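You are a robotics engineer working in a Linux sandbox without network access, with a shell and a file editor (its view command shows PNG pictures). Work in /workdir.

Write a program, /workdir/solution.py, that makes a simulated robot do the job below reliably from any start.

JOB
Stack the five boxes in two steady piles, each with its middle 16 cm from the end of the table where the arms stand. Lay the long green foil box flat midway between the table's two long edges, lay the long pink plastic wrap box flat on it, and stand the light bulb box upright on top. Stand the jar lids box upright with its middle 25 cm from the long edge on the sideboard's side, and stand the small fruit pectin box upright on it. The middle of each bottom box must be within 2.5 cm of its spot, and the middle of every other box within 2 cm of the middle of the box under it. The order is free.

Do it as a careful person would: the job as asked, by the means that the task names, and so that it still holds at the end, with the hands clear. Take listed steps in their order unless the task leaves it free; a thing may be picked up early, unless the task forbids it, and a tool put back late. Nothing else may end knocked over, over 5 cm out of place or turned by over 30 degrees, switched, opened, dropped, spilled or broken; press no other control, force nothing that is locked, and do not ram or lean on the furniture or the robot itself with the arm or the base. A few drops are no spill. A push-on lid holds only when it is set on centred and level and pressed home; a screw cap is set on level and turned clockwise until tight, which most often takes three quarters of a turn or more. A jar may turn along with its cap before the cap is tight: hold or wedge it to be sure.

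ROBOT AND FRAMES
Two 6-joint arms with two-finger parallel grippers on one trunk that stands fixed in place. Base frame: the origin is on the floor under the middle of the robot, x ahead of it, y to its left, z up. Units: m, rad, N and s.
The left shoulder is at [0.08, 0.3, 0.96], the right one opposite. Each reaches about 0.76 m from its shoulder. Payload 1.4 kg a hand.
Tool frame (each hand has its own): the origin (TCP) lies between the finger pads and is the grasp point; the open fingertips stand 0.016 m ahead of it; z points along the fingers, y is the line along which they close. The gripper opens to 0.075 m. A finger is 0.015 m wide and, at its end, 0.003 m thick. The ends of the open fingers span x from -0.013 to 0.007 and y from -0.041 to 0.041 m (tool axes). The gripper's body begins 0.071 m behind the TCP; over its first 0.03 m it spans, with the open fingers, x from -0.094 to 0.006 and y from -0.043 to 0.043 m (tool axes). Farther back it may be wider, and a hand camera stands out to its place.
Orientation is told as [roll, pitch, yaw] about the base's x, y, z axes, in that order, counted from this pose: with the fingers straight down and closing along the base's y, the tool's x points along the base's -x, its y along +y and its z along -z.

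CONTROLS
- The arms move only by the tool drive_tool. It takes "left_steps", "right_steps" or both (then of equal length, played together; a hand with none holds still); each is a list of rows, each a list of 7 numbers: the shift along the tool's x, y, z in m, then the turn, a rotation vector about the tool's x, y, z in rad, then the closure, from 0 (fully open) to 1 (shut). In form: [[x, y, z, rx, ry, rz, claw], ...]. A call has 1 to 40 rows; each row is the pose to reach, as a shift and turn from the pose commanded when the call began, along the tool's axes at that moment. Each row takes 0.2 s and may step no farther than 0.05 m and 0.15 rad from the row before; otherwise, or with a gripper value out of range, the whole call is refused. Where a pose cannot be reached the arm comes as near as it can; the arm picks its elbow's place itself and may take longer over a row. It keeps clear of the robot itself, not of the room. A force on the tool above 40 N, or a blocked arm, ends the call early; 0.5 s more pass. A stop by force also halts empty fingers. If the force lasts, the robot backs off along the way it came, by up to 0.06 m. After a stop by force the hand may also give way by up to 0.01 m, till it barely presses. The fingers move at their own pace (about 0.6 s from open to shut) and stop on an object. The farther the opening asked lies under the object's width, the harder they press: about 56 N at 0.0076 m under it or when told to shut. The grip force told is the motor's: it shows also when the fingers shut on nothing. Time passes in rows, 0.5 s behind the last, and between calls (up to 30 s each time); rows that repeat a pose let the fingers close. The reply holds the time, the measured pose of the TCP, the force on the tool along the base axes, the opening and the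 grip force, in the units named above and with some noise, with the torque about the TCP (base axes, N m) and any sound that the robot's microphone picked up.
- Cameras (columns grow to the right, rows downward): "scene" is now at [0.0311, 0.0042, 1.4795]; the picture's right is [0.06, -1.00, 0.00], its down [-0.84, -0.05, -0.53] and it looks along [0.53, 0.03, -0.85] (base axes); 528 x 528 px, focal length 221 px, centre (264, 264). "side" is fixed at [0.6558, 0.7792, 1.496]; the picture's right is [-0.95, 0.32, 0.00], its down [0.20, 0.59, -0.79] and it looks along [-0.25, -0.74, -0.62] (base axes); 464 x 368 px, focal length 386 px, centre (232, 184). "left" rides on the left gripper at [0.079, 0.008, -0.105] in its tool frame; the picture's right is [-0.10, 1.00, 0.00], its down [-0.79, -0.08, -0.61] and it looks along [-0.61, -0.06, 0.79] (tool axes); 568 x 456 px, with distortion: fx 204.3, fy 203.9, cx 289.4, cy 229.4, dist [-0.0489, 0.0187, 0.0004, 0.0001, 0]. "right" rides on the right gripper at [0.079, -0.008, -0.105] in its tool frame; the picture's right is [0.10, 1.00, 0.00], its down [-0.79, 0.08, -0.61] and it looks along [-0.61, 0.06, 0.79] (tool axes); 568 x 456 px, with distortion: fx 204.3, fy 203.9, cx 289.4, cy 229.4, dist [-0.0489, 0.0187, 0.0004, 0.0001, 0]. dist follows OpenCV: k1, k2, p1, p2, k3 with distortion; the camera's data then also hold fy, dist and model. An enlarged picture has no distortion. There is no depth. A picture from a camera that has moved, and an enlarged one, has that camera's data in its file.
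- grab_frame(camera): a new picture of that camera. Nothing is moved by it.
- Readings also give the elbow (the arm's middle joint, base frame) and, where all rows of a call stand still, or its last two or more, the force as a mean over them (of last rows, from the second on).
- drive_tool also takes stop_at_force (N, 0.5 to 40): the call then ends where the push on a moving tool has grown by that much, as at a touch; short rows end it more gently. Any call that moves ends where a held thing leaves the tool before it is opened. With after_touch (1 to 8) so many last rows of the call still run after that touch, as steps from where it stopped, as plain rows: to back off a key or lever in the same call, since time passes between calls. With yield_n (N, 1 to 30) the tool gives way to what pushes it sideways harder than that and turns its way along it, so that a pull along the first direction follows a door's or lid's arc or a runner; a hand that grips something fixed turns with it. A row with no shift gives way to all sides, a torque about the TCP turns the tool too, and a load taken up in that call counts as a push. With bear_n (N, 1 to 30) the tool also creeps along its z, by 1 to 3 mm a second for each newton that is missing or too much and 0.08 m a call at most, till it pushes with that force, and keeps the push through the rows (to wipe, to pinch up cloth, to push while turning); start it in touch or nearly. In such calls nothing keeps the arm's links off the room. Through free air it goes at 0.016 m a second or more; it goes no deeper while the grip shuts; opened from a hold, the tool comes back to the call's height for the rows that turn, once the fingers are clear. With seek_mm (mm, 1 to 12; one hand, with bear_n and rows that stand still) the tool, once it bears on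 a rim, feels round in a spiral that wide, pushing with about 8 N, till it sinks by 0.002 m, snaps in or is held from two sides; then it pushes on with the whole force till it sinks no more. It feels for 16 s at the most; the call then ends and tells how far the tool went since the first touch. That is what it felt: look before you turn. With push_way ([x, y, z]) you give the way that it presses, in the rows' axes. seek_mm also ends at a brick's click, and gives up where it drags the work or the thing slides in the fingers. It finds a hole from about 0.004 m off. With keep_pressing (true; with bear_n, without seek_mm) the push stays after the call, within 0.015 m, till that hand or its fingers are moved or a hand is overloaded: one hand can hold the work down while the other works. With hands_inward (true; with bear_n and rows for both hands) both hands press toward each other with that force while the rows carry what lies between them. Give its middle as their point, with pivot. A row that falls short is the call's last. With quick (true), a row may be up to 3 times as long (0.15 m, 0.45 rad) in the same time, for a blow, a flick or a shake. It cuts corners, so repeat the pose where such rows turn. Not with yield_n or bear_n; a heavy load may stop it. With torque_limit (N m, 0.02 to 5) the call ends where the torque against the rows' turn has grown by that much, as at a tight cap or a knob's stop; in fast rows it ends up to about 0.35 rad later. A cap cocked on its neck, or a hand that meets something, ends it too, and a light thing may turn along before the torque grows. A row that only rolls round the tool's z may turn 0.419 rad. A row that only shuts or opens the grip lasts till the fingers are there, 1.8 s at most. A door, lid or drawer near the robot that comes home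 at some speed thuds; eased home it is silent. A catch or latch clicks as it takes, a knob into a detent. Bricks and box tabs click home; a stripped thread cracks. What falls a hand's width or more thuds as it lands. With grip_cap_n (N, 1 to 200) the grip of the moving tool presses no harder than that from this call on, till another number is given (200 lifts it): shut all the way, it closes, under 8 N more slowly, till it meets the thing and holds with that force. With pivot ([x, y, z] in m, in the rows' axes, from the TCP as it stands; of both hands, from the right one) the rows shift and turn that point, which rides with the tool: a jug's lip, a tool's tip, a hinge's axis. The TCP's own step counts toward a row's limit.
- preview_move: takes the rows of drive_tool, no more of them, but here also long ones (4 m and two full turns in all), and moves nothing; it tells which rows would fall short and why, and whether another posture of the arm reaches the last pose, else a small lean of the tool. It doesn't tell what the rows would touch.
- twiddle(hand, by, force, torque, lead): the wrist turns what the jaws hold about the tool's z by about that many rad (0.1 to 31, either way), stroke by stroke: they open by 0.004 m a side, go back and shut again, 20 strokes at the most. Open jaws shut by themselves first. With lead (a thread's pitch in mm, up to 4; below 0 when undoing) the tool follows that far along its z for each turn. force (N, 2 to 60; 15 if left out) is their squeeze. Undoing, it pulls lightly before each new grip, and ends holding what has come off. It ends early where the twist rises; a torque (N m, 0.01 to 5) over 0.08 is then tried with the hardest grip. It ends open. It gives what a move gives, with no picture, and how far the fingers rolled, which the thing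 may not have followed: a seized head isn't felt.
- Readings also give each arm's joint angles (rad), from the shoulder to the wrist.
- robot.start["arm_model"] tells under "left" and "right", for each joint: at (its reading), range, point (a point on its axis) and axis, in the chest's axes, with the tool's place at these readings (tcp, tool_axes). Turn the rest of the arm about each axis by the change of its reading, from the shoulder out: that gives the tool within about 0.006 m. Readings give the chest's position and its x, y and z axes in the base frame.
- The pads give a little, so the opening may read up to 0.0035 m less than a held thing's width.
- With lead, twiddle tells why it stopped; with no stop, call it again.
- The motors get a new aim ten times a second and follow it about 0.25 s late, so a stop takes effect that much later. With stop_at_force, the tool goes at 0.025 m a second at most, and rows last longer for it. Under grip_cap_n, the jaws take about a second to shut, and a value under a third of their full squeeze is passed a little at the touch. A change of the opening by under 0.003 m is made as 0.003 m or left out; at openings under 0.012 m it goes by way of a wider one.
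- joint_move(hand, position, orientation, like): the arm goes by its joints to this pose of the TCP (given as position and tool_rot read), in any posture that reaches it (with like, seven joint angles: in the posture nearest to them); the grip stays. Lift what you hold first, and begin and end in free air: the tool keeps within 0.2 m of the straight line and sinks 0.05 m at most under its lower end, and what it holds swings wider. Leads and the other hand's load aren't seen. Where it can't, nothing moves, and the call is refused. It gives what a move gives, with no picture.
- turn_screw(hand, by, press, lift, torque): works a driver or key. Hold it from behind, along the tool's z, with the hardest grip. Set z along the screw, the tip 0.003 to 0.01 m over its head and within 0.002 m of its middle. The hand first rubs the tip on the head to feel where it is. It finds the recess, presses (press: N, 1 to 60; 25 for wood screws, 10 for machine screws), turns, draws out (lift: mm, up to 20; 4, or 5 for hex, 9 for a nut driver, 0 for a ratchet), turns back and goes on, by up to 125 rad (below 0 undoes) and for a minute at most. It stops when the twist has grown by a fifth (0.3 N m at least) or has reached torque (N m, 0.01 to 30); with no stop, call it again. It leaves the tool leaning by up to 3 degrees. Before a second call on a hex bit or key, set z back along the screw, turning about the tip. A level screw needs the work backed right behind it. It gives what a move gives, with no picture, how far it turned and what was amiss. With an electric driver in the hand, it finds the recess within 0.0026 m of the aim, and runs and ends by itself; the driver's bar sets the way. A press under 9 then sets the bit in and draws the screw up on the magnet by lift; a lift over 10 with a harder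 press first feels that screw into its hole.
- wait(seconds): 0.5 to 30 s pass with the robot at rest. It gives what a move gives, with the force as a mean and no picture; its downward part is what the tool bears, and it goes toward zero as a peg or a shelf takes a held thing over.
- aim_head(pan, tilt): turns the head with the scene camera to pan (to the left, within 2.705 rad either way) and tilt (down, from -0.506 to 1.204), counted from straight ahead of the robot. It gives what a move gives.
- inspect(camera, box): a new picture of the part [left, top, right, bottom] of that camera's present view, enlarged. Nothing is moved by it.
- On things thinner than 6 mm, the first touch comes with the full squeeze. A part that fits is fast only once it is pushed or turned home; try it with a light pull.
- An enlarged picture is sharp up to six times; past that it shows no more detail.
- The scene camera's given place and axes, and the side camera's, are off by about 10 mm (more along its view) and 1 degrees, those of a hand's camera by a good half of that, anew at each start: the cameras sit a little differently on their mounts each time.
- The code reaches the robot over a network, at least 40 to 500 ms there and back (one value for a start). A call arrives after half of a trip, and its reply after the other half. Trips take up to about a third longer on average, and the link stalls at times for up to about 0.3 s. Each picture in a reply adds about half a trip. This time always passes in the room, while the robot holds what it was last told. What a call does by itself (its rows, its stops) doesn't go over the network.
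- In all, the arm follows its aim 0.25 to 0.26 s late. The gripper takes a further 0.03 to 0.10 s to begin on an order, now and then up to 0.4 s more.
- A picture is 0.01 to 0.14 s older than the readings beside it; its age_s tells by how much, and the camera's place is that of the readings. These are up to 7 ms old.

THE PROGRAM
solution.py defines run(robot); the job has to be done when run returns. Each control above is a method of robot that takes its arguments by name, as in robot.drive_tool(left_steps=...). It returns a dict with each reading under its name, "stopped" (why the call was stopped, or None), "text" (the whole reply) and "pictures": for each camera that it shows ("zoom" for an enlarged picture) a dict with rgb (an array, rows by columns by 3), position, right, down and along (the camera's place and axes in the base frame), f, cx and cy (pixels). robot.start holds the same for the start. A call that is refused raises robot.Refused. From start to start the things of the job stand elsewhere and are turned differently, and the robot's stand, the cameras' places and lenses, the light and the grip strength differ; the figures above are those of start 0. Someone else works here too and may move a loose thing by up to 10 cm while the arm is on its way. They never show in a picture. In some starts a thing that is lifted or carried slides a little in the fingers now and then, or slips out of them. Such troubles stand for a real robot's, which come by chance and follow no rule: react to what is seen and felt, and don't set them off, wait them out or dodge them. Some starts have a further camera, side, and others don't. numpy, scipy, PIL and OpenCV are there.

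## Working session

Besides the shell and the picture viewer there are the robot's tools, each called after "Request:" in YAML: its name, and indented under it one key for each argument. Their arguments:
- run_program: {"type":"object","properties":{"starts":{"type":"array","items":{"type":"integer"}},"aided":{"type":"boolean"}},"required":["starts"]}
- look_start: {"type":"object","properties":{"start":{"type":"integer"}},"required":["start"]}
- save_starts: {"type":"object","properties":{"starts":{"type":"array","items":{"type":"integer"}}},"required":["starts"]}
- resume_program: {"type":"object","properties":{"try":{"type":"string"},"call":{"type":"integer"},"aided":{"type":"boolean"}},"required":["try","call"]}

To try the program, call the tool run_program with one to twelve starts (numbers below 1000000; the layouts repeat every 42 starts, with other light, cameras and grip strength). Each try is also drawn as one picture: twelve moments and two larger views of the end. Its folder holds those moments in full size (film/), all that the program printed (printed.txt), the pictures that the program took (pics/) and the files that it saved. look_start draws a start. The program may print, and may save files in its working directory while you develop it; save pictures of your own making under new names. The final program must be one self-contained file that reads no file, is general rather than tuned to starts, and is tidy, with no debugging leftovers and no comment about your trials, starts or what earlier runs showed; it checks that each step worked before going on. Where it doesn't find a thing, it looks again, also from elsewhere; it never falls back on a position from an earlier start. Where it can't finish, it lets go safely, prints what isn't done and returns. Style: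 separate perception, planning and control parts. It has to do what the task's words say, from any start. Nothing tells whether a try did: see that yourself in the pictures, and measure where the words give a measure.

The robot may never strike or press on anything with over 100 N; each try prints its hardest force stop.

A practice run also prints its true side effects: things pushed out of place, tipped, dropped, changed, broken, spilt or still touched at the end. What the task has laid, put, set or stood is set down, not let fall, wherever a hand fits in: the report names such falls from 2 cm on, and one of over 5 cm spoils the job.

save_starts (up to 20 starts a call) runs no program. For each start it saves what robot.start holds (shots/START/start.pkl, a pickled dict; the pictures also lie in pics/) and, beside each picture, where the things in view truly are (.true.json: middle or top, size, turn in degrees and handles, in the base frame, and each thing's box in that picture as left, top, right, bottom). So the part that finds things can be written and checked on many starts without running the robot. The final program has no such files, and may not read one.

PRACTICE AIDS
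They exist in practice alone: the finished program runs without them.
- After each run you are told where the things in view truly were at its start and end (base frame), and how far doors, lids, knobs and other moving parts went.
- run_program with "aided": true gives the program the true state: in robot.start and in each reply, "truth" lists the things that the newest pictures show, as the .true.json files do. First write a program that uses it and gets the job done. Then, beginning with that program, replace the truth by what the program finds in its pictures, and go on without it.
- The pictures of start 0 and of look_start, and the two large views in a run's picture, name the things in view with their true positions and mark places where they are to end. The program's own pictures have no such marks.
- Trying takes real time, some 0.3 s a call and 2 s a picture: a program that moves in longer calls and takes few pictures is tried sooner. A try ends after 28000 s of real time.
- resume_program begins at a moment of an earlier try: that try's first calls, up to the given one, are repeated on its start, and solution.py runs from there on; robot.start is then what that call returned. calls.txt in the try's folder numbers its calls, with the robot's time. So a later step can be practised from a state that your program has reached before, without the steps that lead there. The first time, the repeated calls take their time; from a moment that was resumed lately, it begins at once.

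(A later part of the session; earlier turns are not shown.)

View /workdir/v/m.png

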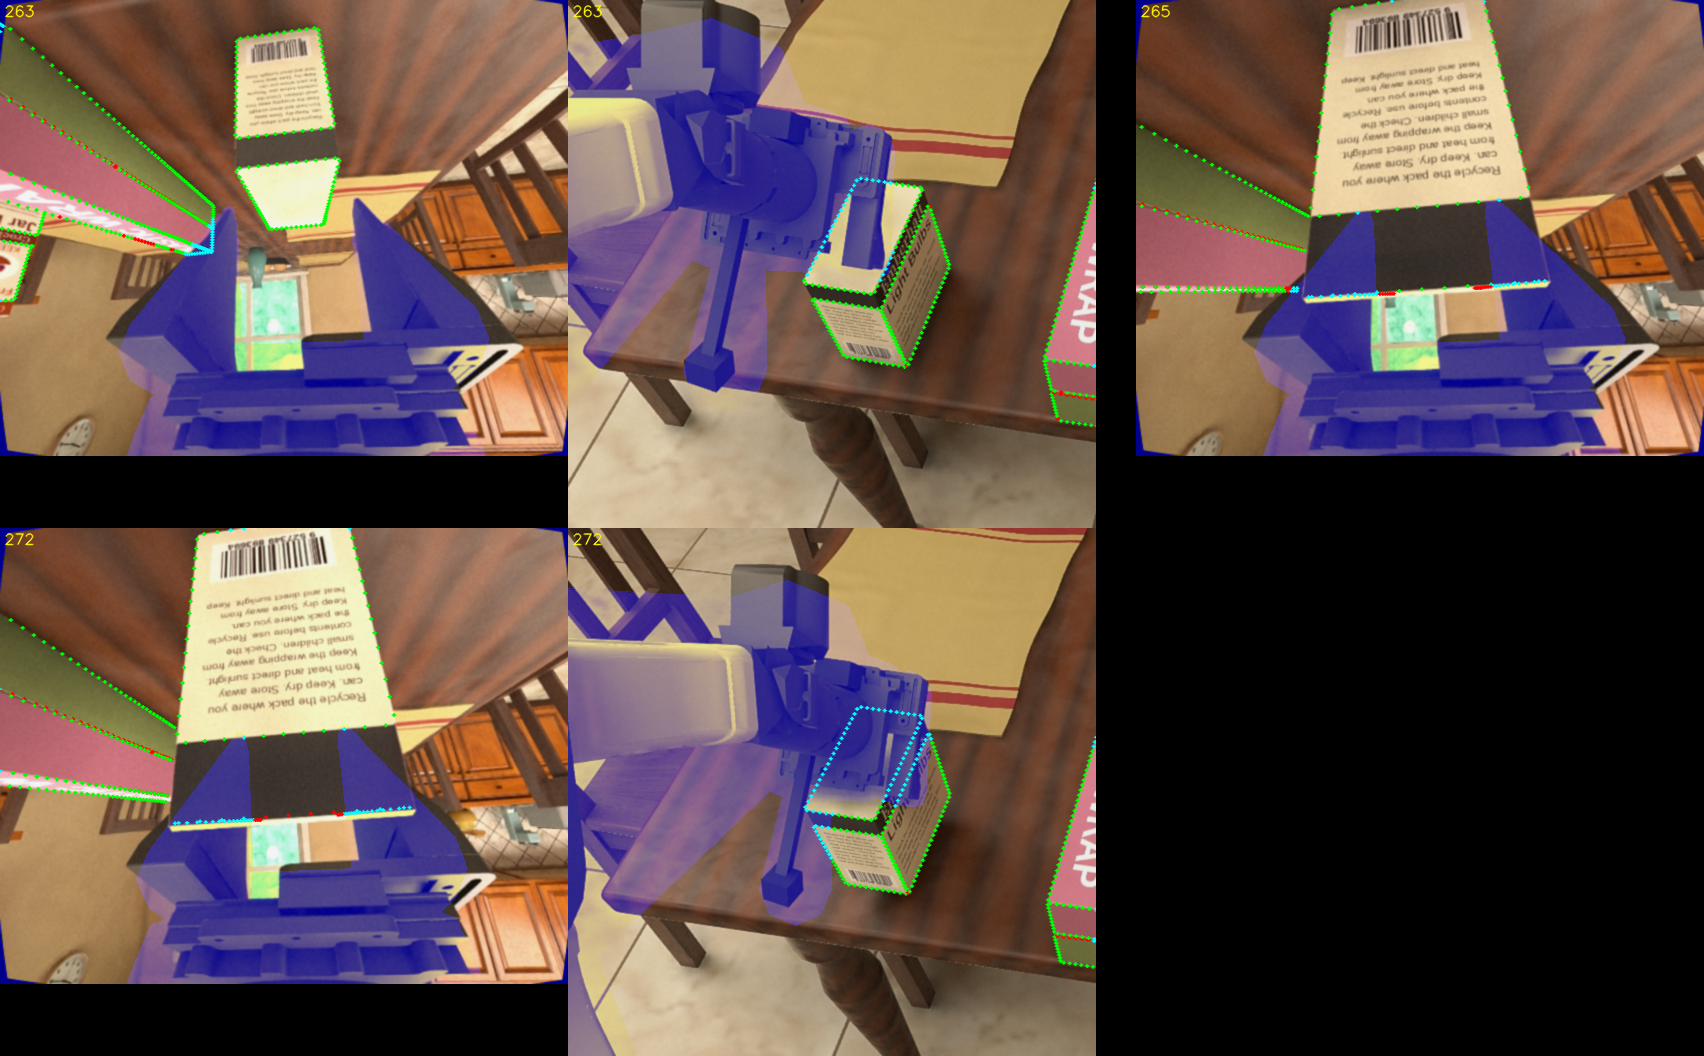

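```bash
cd /workdir; ls; ls dev; wc -l src/*; cat dev/build.sh
```

```text
dev
kin0.py
pics
runs
shots
solution.py
src
start0
tab.py
v
build.sh
ch1.py
ch2.py
ch3.py
cl.py
data.py
dbg1.py
dbg2.py
e1.py
e2.py
e3.py
e4.py
e5.py
ed.py
exp.py
f1.py
fits.py
fr.py
fr2.py
fr3.py
fr4.py
g1.py
g2.py
g3.py
grips.py
h1.py
h2.py
h3.py
h4.py
kin.py
mats.py
mini.py
mk.py
mock.py
mont.py
moved.py
o1
o2
p1.py
pics.py
r22.py
r22b.py
reach.py
rec.py
replay.py
rq.py
rq2.py
show.py
slides.py
sol.py
src_070a
t1.py
t2.py
t3.py
t3b.py
t4.py
t5.py
t6.py
tb.py
trk.py
vers
w1.py
w2.py
w3.py
w4.py
x.sh
  275 src/a_geometry.py
  318 src/b_outline.py
  187 src/c_belief.py
  274 src/d_eyes.py
  498 src/e_plan.py
  402 src/f_control.py
 1954 total
#!/bin/bash
# build.sh [run|final]: joins the parts into dev/sol.py and solution.py
cd /workdir; cat src/[a-z]_*.py > dev/sol.py
v=$(md5sum dev/sol.py | cut -c1-8); mkdir -p dev/vers; cp dev/sol.py dev/vers/s_$v.py
if [ "$1" = final ]; then cp dev/sol.py solution.py; elif [ "$1" = run ]; then (cat dev/sol.py dev/rec.py; echo "_VERSION='s_$v'") > solution.py; fi
echo s_$v
```

```bash
cd /workdir; cat src/f_control.py
```

```text
# ======================================================================================
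# Control
# ======================================================================================

FAST, STEADY, SLOW = 0.026, 0.016, 0.007      # way per row, in m
GRIP_FORCE = {'foil': 35, 'wrap': 35, 'lids': 22, 'pectin': 18, 'bulbs': 12}
TOUCH_FORCE = 18
MOST_MOVES = 36
MOST_SETBACKS = 6


class Trouble(Exception):
    """A step did not work; the job looks again and plans anew."""


class Slip(Trouble):
    """A box has slid in the fingers, or out of them; the same move may well work next time."""


def resampled(q, lengths, at):
    return np.stack([np.interp(at, lengths, joint) for joint in q.T], axis=1)


class Arm:
    """Drives one arm, aiming each joint ahead by as much as its friction and the load hold it back."""

    FRICTION = np.array([0.0035, 0.009, 0.008, 0.005, 0.005, 0.004])     # rad
    GIVE = np.array([0.0125, 0.0125, 0.0125, 0.1, 0.1, 0.1])             # rad per N m

    def __init__(self, robot, belief, side):
        self.robot, self.belief, self.side, self.model = robot, belief, side, belief.arms[side]
        sign = 1 if side == 'left' else -1
        self.parked = tool_pose((0.2, sign * 0.52, 1.04), (0, -0.1, sign * 1.0))
        self.aim, self.closure, self.trim = self.reading(), 0.0, np.zeros(6)

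    def reading(self):
        return self.model.forward(self.belief.joints[self.side])

    def _drive(self, aims, **options):
        steps = inv(self.aim) @ aims
        rows = np.column_stack([place(steps), rotvec(axes(steps)), np.full(len(aims), self.closure)])
        try:
            reply = self.robot.drive_tool(**{self.side + '_steps': rows.tolist()}, **options)
        except self.robot.Refused as refusal:
            raise Trouble(f'a move was refused: {refusal}') from refusal
        self.belief.read(reply)
        self.aim = self.reading() if reply['stopped'] else aims[-1]
        return not reply['stopped']

    def _balanced(self, q):
        """The aims at which the joints would rest at these readings if they had no friction."""
        return q + self.trim - self.GIVE * (self.belief.torques(self.side, q) - self.model.torques(q))

    def follow(self, way, pace, free=True, **options):
        """Pass through joint readings, gently at both ends. Returns whether nothing stopped the arm."""
        q = resampled(way, np.arange(len(way)), np.linspace(0, len(way) - 1, 8 * len(way)))
        q, now = self._balanced(q), self.model.inverse(self.aim)[0]
        leads = [now - q[0]]
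        for step in np.diff(q, axis=0):
            leads.append(np.clip(leads[-1] + 4 * step, -self.FRICTION, self.FRICTION))
        q = q + leads
        lengths = way_lengths(self.model.forward(q)) + 1e-9 * np.arange(len(q))
        ends = np.linspace(0, lengths[-1], int(lengths[-1] / min(37 * pace, 0.6)) + 2)
        for start, end in zip(ends, ends[1:]):
            count = int((end - start) / pace) + 3
            speeds = np.minimum(np.minimum(np.arange(count) + 1, count - np.arange(count)), 3)
            at = start + (end - start) * np.cumsum(speeds) / speeds.sum()
            if not self._drive(self.model.forward(resampled(q, lengths, at)), **options):
                return False
        if free:
            self.trim = np.clip(self.trim + 0.5 * (way[-1] - self.belief.joints[self.side]), -0.025, 0.025)
        return True

    def lower_aim(self, by):
        self._drive(shifted(self.aim, np.outer([0.5, 1], -by * UP)))

    def relax(self):
        """Stop pushing against whatever the hand touches."""
        self._drive(between(self.aim, self.model.forward(self._balanced(self.belief.joints[self.side])), [0.5, 1]))

    def open(self, opening):
        self.closure = 1 - opening / FULL_OPENING
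        self._drive(self.aim[None])

    def grip(self, force):
        """Meet a thing softly, then squeeze."""
        self.closure = 1.0
        for cap in (7, force):
            self._drive(np.array([self.aim] * 3), grip_cap_n=cap)

    def come_to_rest(self):
        """Take up the parked pose from nearby; this also sets the arm's aim to a known value."""
        try:
            self.belief.read(self.robot.joint_move(
                hand=self.side, position=place(self.parked).tolist(), orientation=tool_rpy(self.parked).tolist()))
            self.aim, self.trim = self.parked, np.zeros(6)
        except self.robot.Refused:
            pass

    def clear_the_view(self):
        """Before anything is known: straight up over all boxes, then aside."""
        start = self.reading()
        raised = between(start, shifted(start, max(0.99 - start[2, 3], 0.01) * UP), np.linspace(0, 1, 10))
        parked = self.model.inverse(self.parked)[0]
        if not (self.follow(self.model.inverse(raised)[0], STEADY)
                and self.follow(np.linspace(self.belief.joints[self.side], parked, 20), FAST)):
            raise Trouble(f'the {self.side} arm cannot leave its place')
        self.come_to_rest()


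class Hand:
    """The checked steps by which one hand moves a box."""

    def __init__(self, arm, eyes, planner):
        self.arm, self.eyes, self.planner = arm, eyes, planner
        self.side, self.belief = arm.side, arm.belief
        self.grip_width = 0.0
        self.way_out = 0.0      # how far the fingers have to back off to be clear of a box

    # ---- moving

    def pose(self):
        return self.belief.hand(self.side)

    def _follow(self, way, pace, **options):
        if way is None:
            raise Trouble(f'the {self.side} hand has no way to where it should go')
        unstopped = self.arm.follow(way, pace, **options)
        self._check_hold()
        return unstopped

    def _check_hold(self):
        held = self.belief.held_by(self.side)
        if held and self.belief.opening[self.side] < self.grip_width - 0.008:
            self.belief.forget(held)
            self.arm.open(min(self.grip_width + 0.012, FULL_OPENING))
            self.way_out = 0.07
            raise Slip(f'the {held} box slipped out of the fingers')

    def travel(self, goal, margin):
        if not self._follow(self.planner.route(self.side, goal, margin), FAST):
            raise Trouble(f'the {self.side} arm met something on its way')

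    def reach(self, goal, tolerance=0.002):
        """Go straight to a pose in free air, and correct what the joints leave."""
        for _ in range(3):
            if distance(self.pose(), goal) > tolerance and not self._follow(self.planner.line(self.side, goal), SLOW):
                raise Trouble(f'the {self.side} hand met something')

    def feel_towards(self, goal):
        """Go straight to a pose, stopping at a touch."""
        return self._follow(self.planner.line(self.side, goal), SLOW, free=False, stop_at_force=TOUCH_FORCE)

    def withdraw(self):
        """Back the open fingers off whatever they are round, and park."""
        if self.way_out:
            way = self.planner.line(self.side, self.planner.way_back(self.side, self.way_out))
            self.way_out = 0.0
            if way is not None:
                self._follow(way, SLOW)
        for margin in (0.05, 0.035, 0.02):
            parked = self.belief.hand(self.side, q=self.arm.model.inverse(self.arm.parked)[0])
            way = self.planner.route(self.side, parked, margin)
            if way is not None and self._follow(way, FAST):
                return self.arm.come_to_rest()
        raise Trouble(f'the {self.side} arm cannot get back to its place')

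    # ---- looking

    def look_from_above(self, earlier):
        """Take a picture from a new high place."""
        for goal in self.planner.viewpoints(self.side, earlier):
            way = self.planner.route(self.side, goal, 0.06)
            if way is not None:
                earlier.append(way[-1])
                self._follow(way, FAST)
                return self.eyes.snapshot(self.side)
        raise Trouble(f'the {self.side} hand has no place to look from')

    def calibrate(self):
        """Learn where the hand truly is by looking at its fingers, and at the boxes from several sides."""
        earlier, fitted, mounted = [], 0, self.eyes.calibrate_mount(self.side)
        while (fitted < 4 or not mounted) and len(earlier) < 9:
            sightings = self.eyes.observe(self.look_from_above(earlier), tries=3 if fitted < 2 else 1)
            fitted += sum(s.good for s in sightings.values()) >= 2
            mounted = mounted or self.eyes.calibrate_mount(self.side)
        self.withdraw()

    def confirm(self, name, around=()):
        """Make sure that a box is where it is thought to be, and that those around it have not gone."""
        for view_around in (around, (name, *around)):
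            seen, gone = self.eyes.glance(self.side, view_around)
            if name in seen and not gone & set(around):
                return
        raise Trouble(f'the {min(gone & set(around), default=name)} box is not where it was')

    # ---- taking

    def take(self, move):
        name, belief = move.name, self.belief
        planned = belief.thing(name)

        def tool(back):
            if distance(planned, belief.thing(name)) > 0.02:
                raise Trouble(f'the {name} box has been moved')
            return backed(belief.thing(name) @ move.grasp, back)

        self.arm.open(move.opening)
        self.travel(self.planner.hover(self.side, tool(move.back)), 0.035)
        self.confirm(name)
        self.reach(tool(move.back), 0.005)
        self.confirm(name, around=[name])
        if not self.planner.can_enter(move):
            raise Trouble(f'there is no room for the fingers at the {name} box')
        self.reach(tool(move.back), 0.003)
        self.way_out = move.back
        for allowed in (0.006, 0.008, 0.012):
            self.feel_towards(tool(0))
            self.confirm(name)
            if self.pose()[2, 3] - tool(0)[2, 3] < allowed and distance(self.pose(), tool(0)) < 0.015:
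                return self._grip(name, move.opening)
        raise Trouble(f'the fingers did not get round the {name} box')

    def _grip(self, name, opening):
        self.arm.grip(GRIP_FORCE[name])
        if abs(self.belief.opening[self.side] - 2 * resting_frame(name, self.belief.thing(name))[1][1]) > 0.007:
            self.arm.open(opening)
            raise Trouble(f'the fingers did not close on the {name} box')
        self.belief.attach(name, self.side)
        self.grip_width = self.belief.opening[self.side]

    def _grip_depth(self, name):
        T = self.belief.thing(name)
        frame, half = resting_frame(name, T)
        return half[2] - place(inv(T @ frame) @ self.pose())[2]

    # ---- carrying and setting down

    def _holding(self, target, height):
        tool = self.planner.holding(self.side, target, height)
        if tool is None:
            raise Trouble(f'the {self.side} hand cannot hold its box over that place')
        return tool

    def _carry_towards(self, tool):
        """Returns whether the hand is there; it stops for a look before a climb."""
        way, whole = self.planner.carrying_route(self.side, tool)
        if not self._follow(way, STEADY):
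            raise Trouble(f'the {self.side} arm met something on its way')
        return whole

    def put(self, target):
        """Lift the gripped box, carry it to a pose that goes with what it is to rest on, and set it down."""
        belief, planner, name = self.belief, self.planner, self.belief.held_by(self.side)
        support = planner.layout().support_under(name, target)
        planned, first_depth = belief.thing(support), self._grip_depth(name)
        around = [name] if support == 'table' else [name, support]

        def goal():
            under = belief.thing(support)
            T = levelled(name, under @ inv(planned) @ target, top_of(support, under))
            if distance(T, target) > 0.02 or not planner.layout().is_free(name, T):
                raise Trouble(f'the place for the {name} box has changed')
            return T

        self.reach(planner.lifted(self.side, self.pose()), 0.008)
        self.confirm(name, [name])
        for _ in range(5):
            if first_depth - self._grip_depth(name) > max(0.4 * first_depth, 0.008):
                raise Slip(f'the {name} box has slid too far in the fingers')
            there = self._carry_towards(self._holding(goal(), carrying_height(name, target)))
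            self.confirm(name, around)
            if there:
                break
        else:
            raise Trouble(f'the {name} box does not get to its place')
        for view_around in ((), around, around):
            self.reach(self._holding(goal(), 0.012), 0.004)
            self.confirm(name, view_around)
            if distance(self.pose(), self._holding(goal(), 0.012)) < 0.012:
                break
        self.reach(self._holding(goal(), 0.012), 0.003)
        felt = self._touch_down(self._holding(goal(), 0.0))
        self.confirm(name, around)
        miss = place(belief.thing(name)) - place(goal())
        if abs(miss[2]) > (0.012 if felt else 0.004) or norm(miss[:2]) > 0.015:
            raise Trouble(f'the {name} box does not rest in its place')
        self._let_go()

    def _touch_down(self, tool, beyond=0.012):
        """Lower the held box until the hand stays well above its aim, which shows that the box rests."""
        self.feel_towards(shifted(tool, -0.004 * UP))
        for aim in np.arange(tool[2, 3] - 0.004, tool[2, 3] - beyond - 0.02, -0.005):
            if self.pose()[2, 3] - aim > 0.011:
                return True
            if self.pose()[2, 3] < tool[2, 3] - beyond:
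                break
            self.arm.lower_aim(0.005)
        return False

    def _let_go(self):
        name = self.belief.held_by(self.side)
        self.belief.detach(name, self.planner.layout().floor_under(name, self.belief.thing(name)))
        opening, self.way_out = self.planner.release(self.side, name)
        self.arm.relax()
        self.arm.open(opening)
        self.eyes.glance(self.side)

    def put_anywhere(self, origin):
        """Be rid of a held box safely: right below, where it came from, or on a free spot."""
        name = self.belief.held_by(self.side)
        for target in self.planner.refuges(name, origin):
            try:
                for _ in range(3):
                    if norm(place(target)[:2] - place(self.belief.thing(name))[:2]) > 0.015:
                        self._carry_towards(self._holding(target, carrying_height(name, target)))
                self.eyes.glance(self.side, [name])
                self.reach(self._holding(target, 0.006), 0.005)
                self._touch_down(self._holding(target, 0.0), beyond=0.03)
                return self._let_go()
            except Trouble:
                if not self.belief.held_by(self.side):
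                    return
        T = self.belief.thing(name)
        self._touch_down(shifted(self.pose(), (self.planner.layout().floor_under(name, T) - lowest_point(name, T)) * UP), 0.06)
        self._let_go()


class Job:
    def __init__(self, robot):
        self.belief = Belief(robot.start)
        self.eyes, self.planner = Eyes(robot, self.belief), Planner(self.belief)
        self.hands = {side: Hand(Arm(robot, self.belief, side), self.eyes, self.planner) for side in SIDES}
        self.setbacks = dict.fromkeys(BOXES, 0)

    def prepare(self):
        for hand in self.hands.values():
            hand.arm.clear_the_view()
        if not self.eyes.locate_table():
            raise Trouble('the table was not found')
        self.eyes.survey()
        for hand in self.hands.values():
            hand.calibrate()

    def look_round(self, closely=()):
        """Survey the table, and seek what the head does not see with the hands' cameras."""
        self.eyes.survey(closely)
        for hand in self.hands.values():
            earlier = []
            while self.belief.missing() and len(earlier) < 3:
                self.eyes.search_view(hand.look_from_above(earlier))
            if earlier:
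                hand.withdraw()

    def next_move(self):
        layout = self.planner.layout()
        for name in layout.unplaced():
            if (name in layout.boxes and (SUPPORT[name] == 'table' or layout.is_placed(SUPPORT[name]))
                    and self.setbacks[name] < MOST_SETBACKS):
                self.planner.variety = np.clip(self.setbacks[name] - 1, 0, 3)
                move = self.planner.next_move(name)
                if move:
                    return name, move
        return None, None

    def carry_out(self, name, move):
        """Make one move towards placing the named box, and leave the hand empty and parked."""
        hand, origin = self.hands[move.side], self.belief.thing(move.name)
        try:
            hand.take(move)
            hand.put(move.target)
        except Trouble as trouble:
            print(f'Planning anew: {trouble}.')
            self.setbacks[name] += not isinstance(trouble, Slip)
            if self.belief.held_by(move.side):
                hand.put_anywhere(origin)
        hand.withdraw()

    def work(self):
        self.prepare()
        self.look_round()
        for _ in range(MOST_MOVES):
            name, move = self.next_move()
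            if move is None:
                return
            self.carry_out(name, move)
            self.look_round(closely=[move.name])

    def unfinished(self):
        return self.planner.layout().unplaced() if 'table' in self.belief.anchor else BOXES


def run(robot):
    job = Job(robot)
    try:
        job.work()
    except Trouble as trouble:
        print(f'Giving up: {trouble}.')
    undone = job.unfinished()
    print(f'Not in place: {", ".join(undone)}.' if undone else 'Both piles stand.')
```

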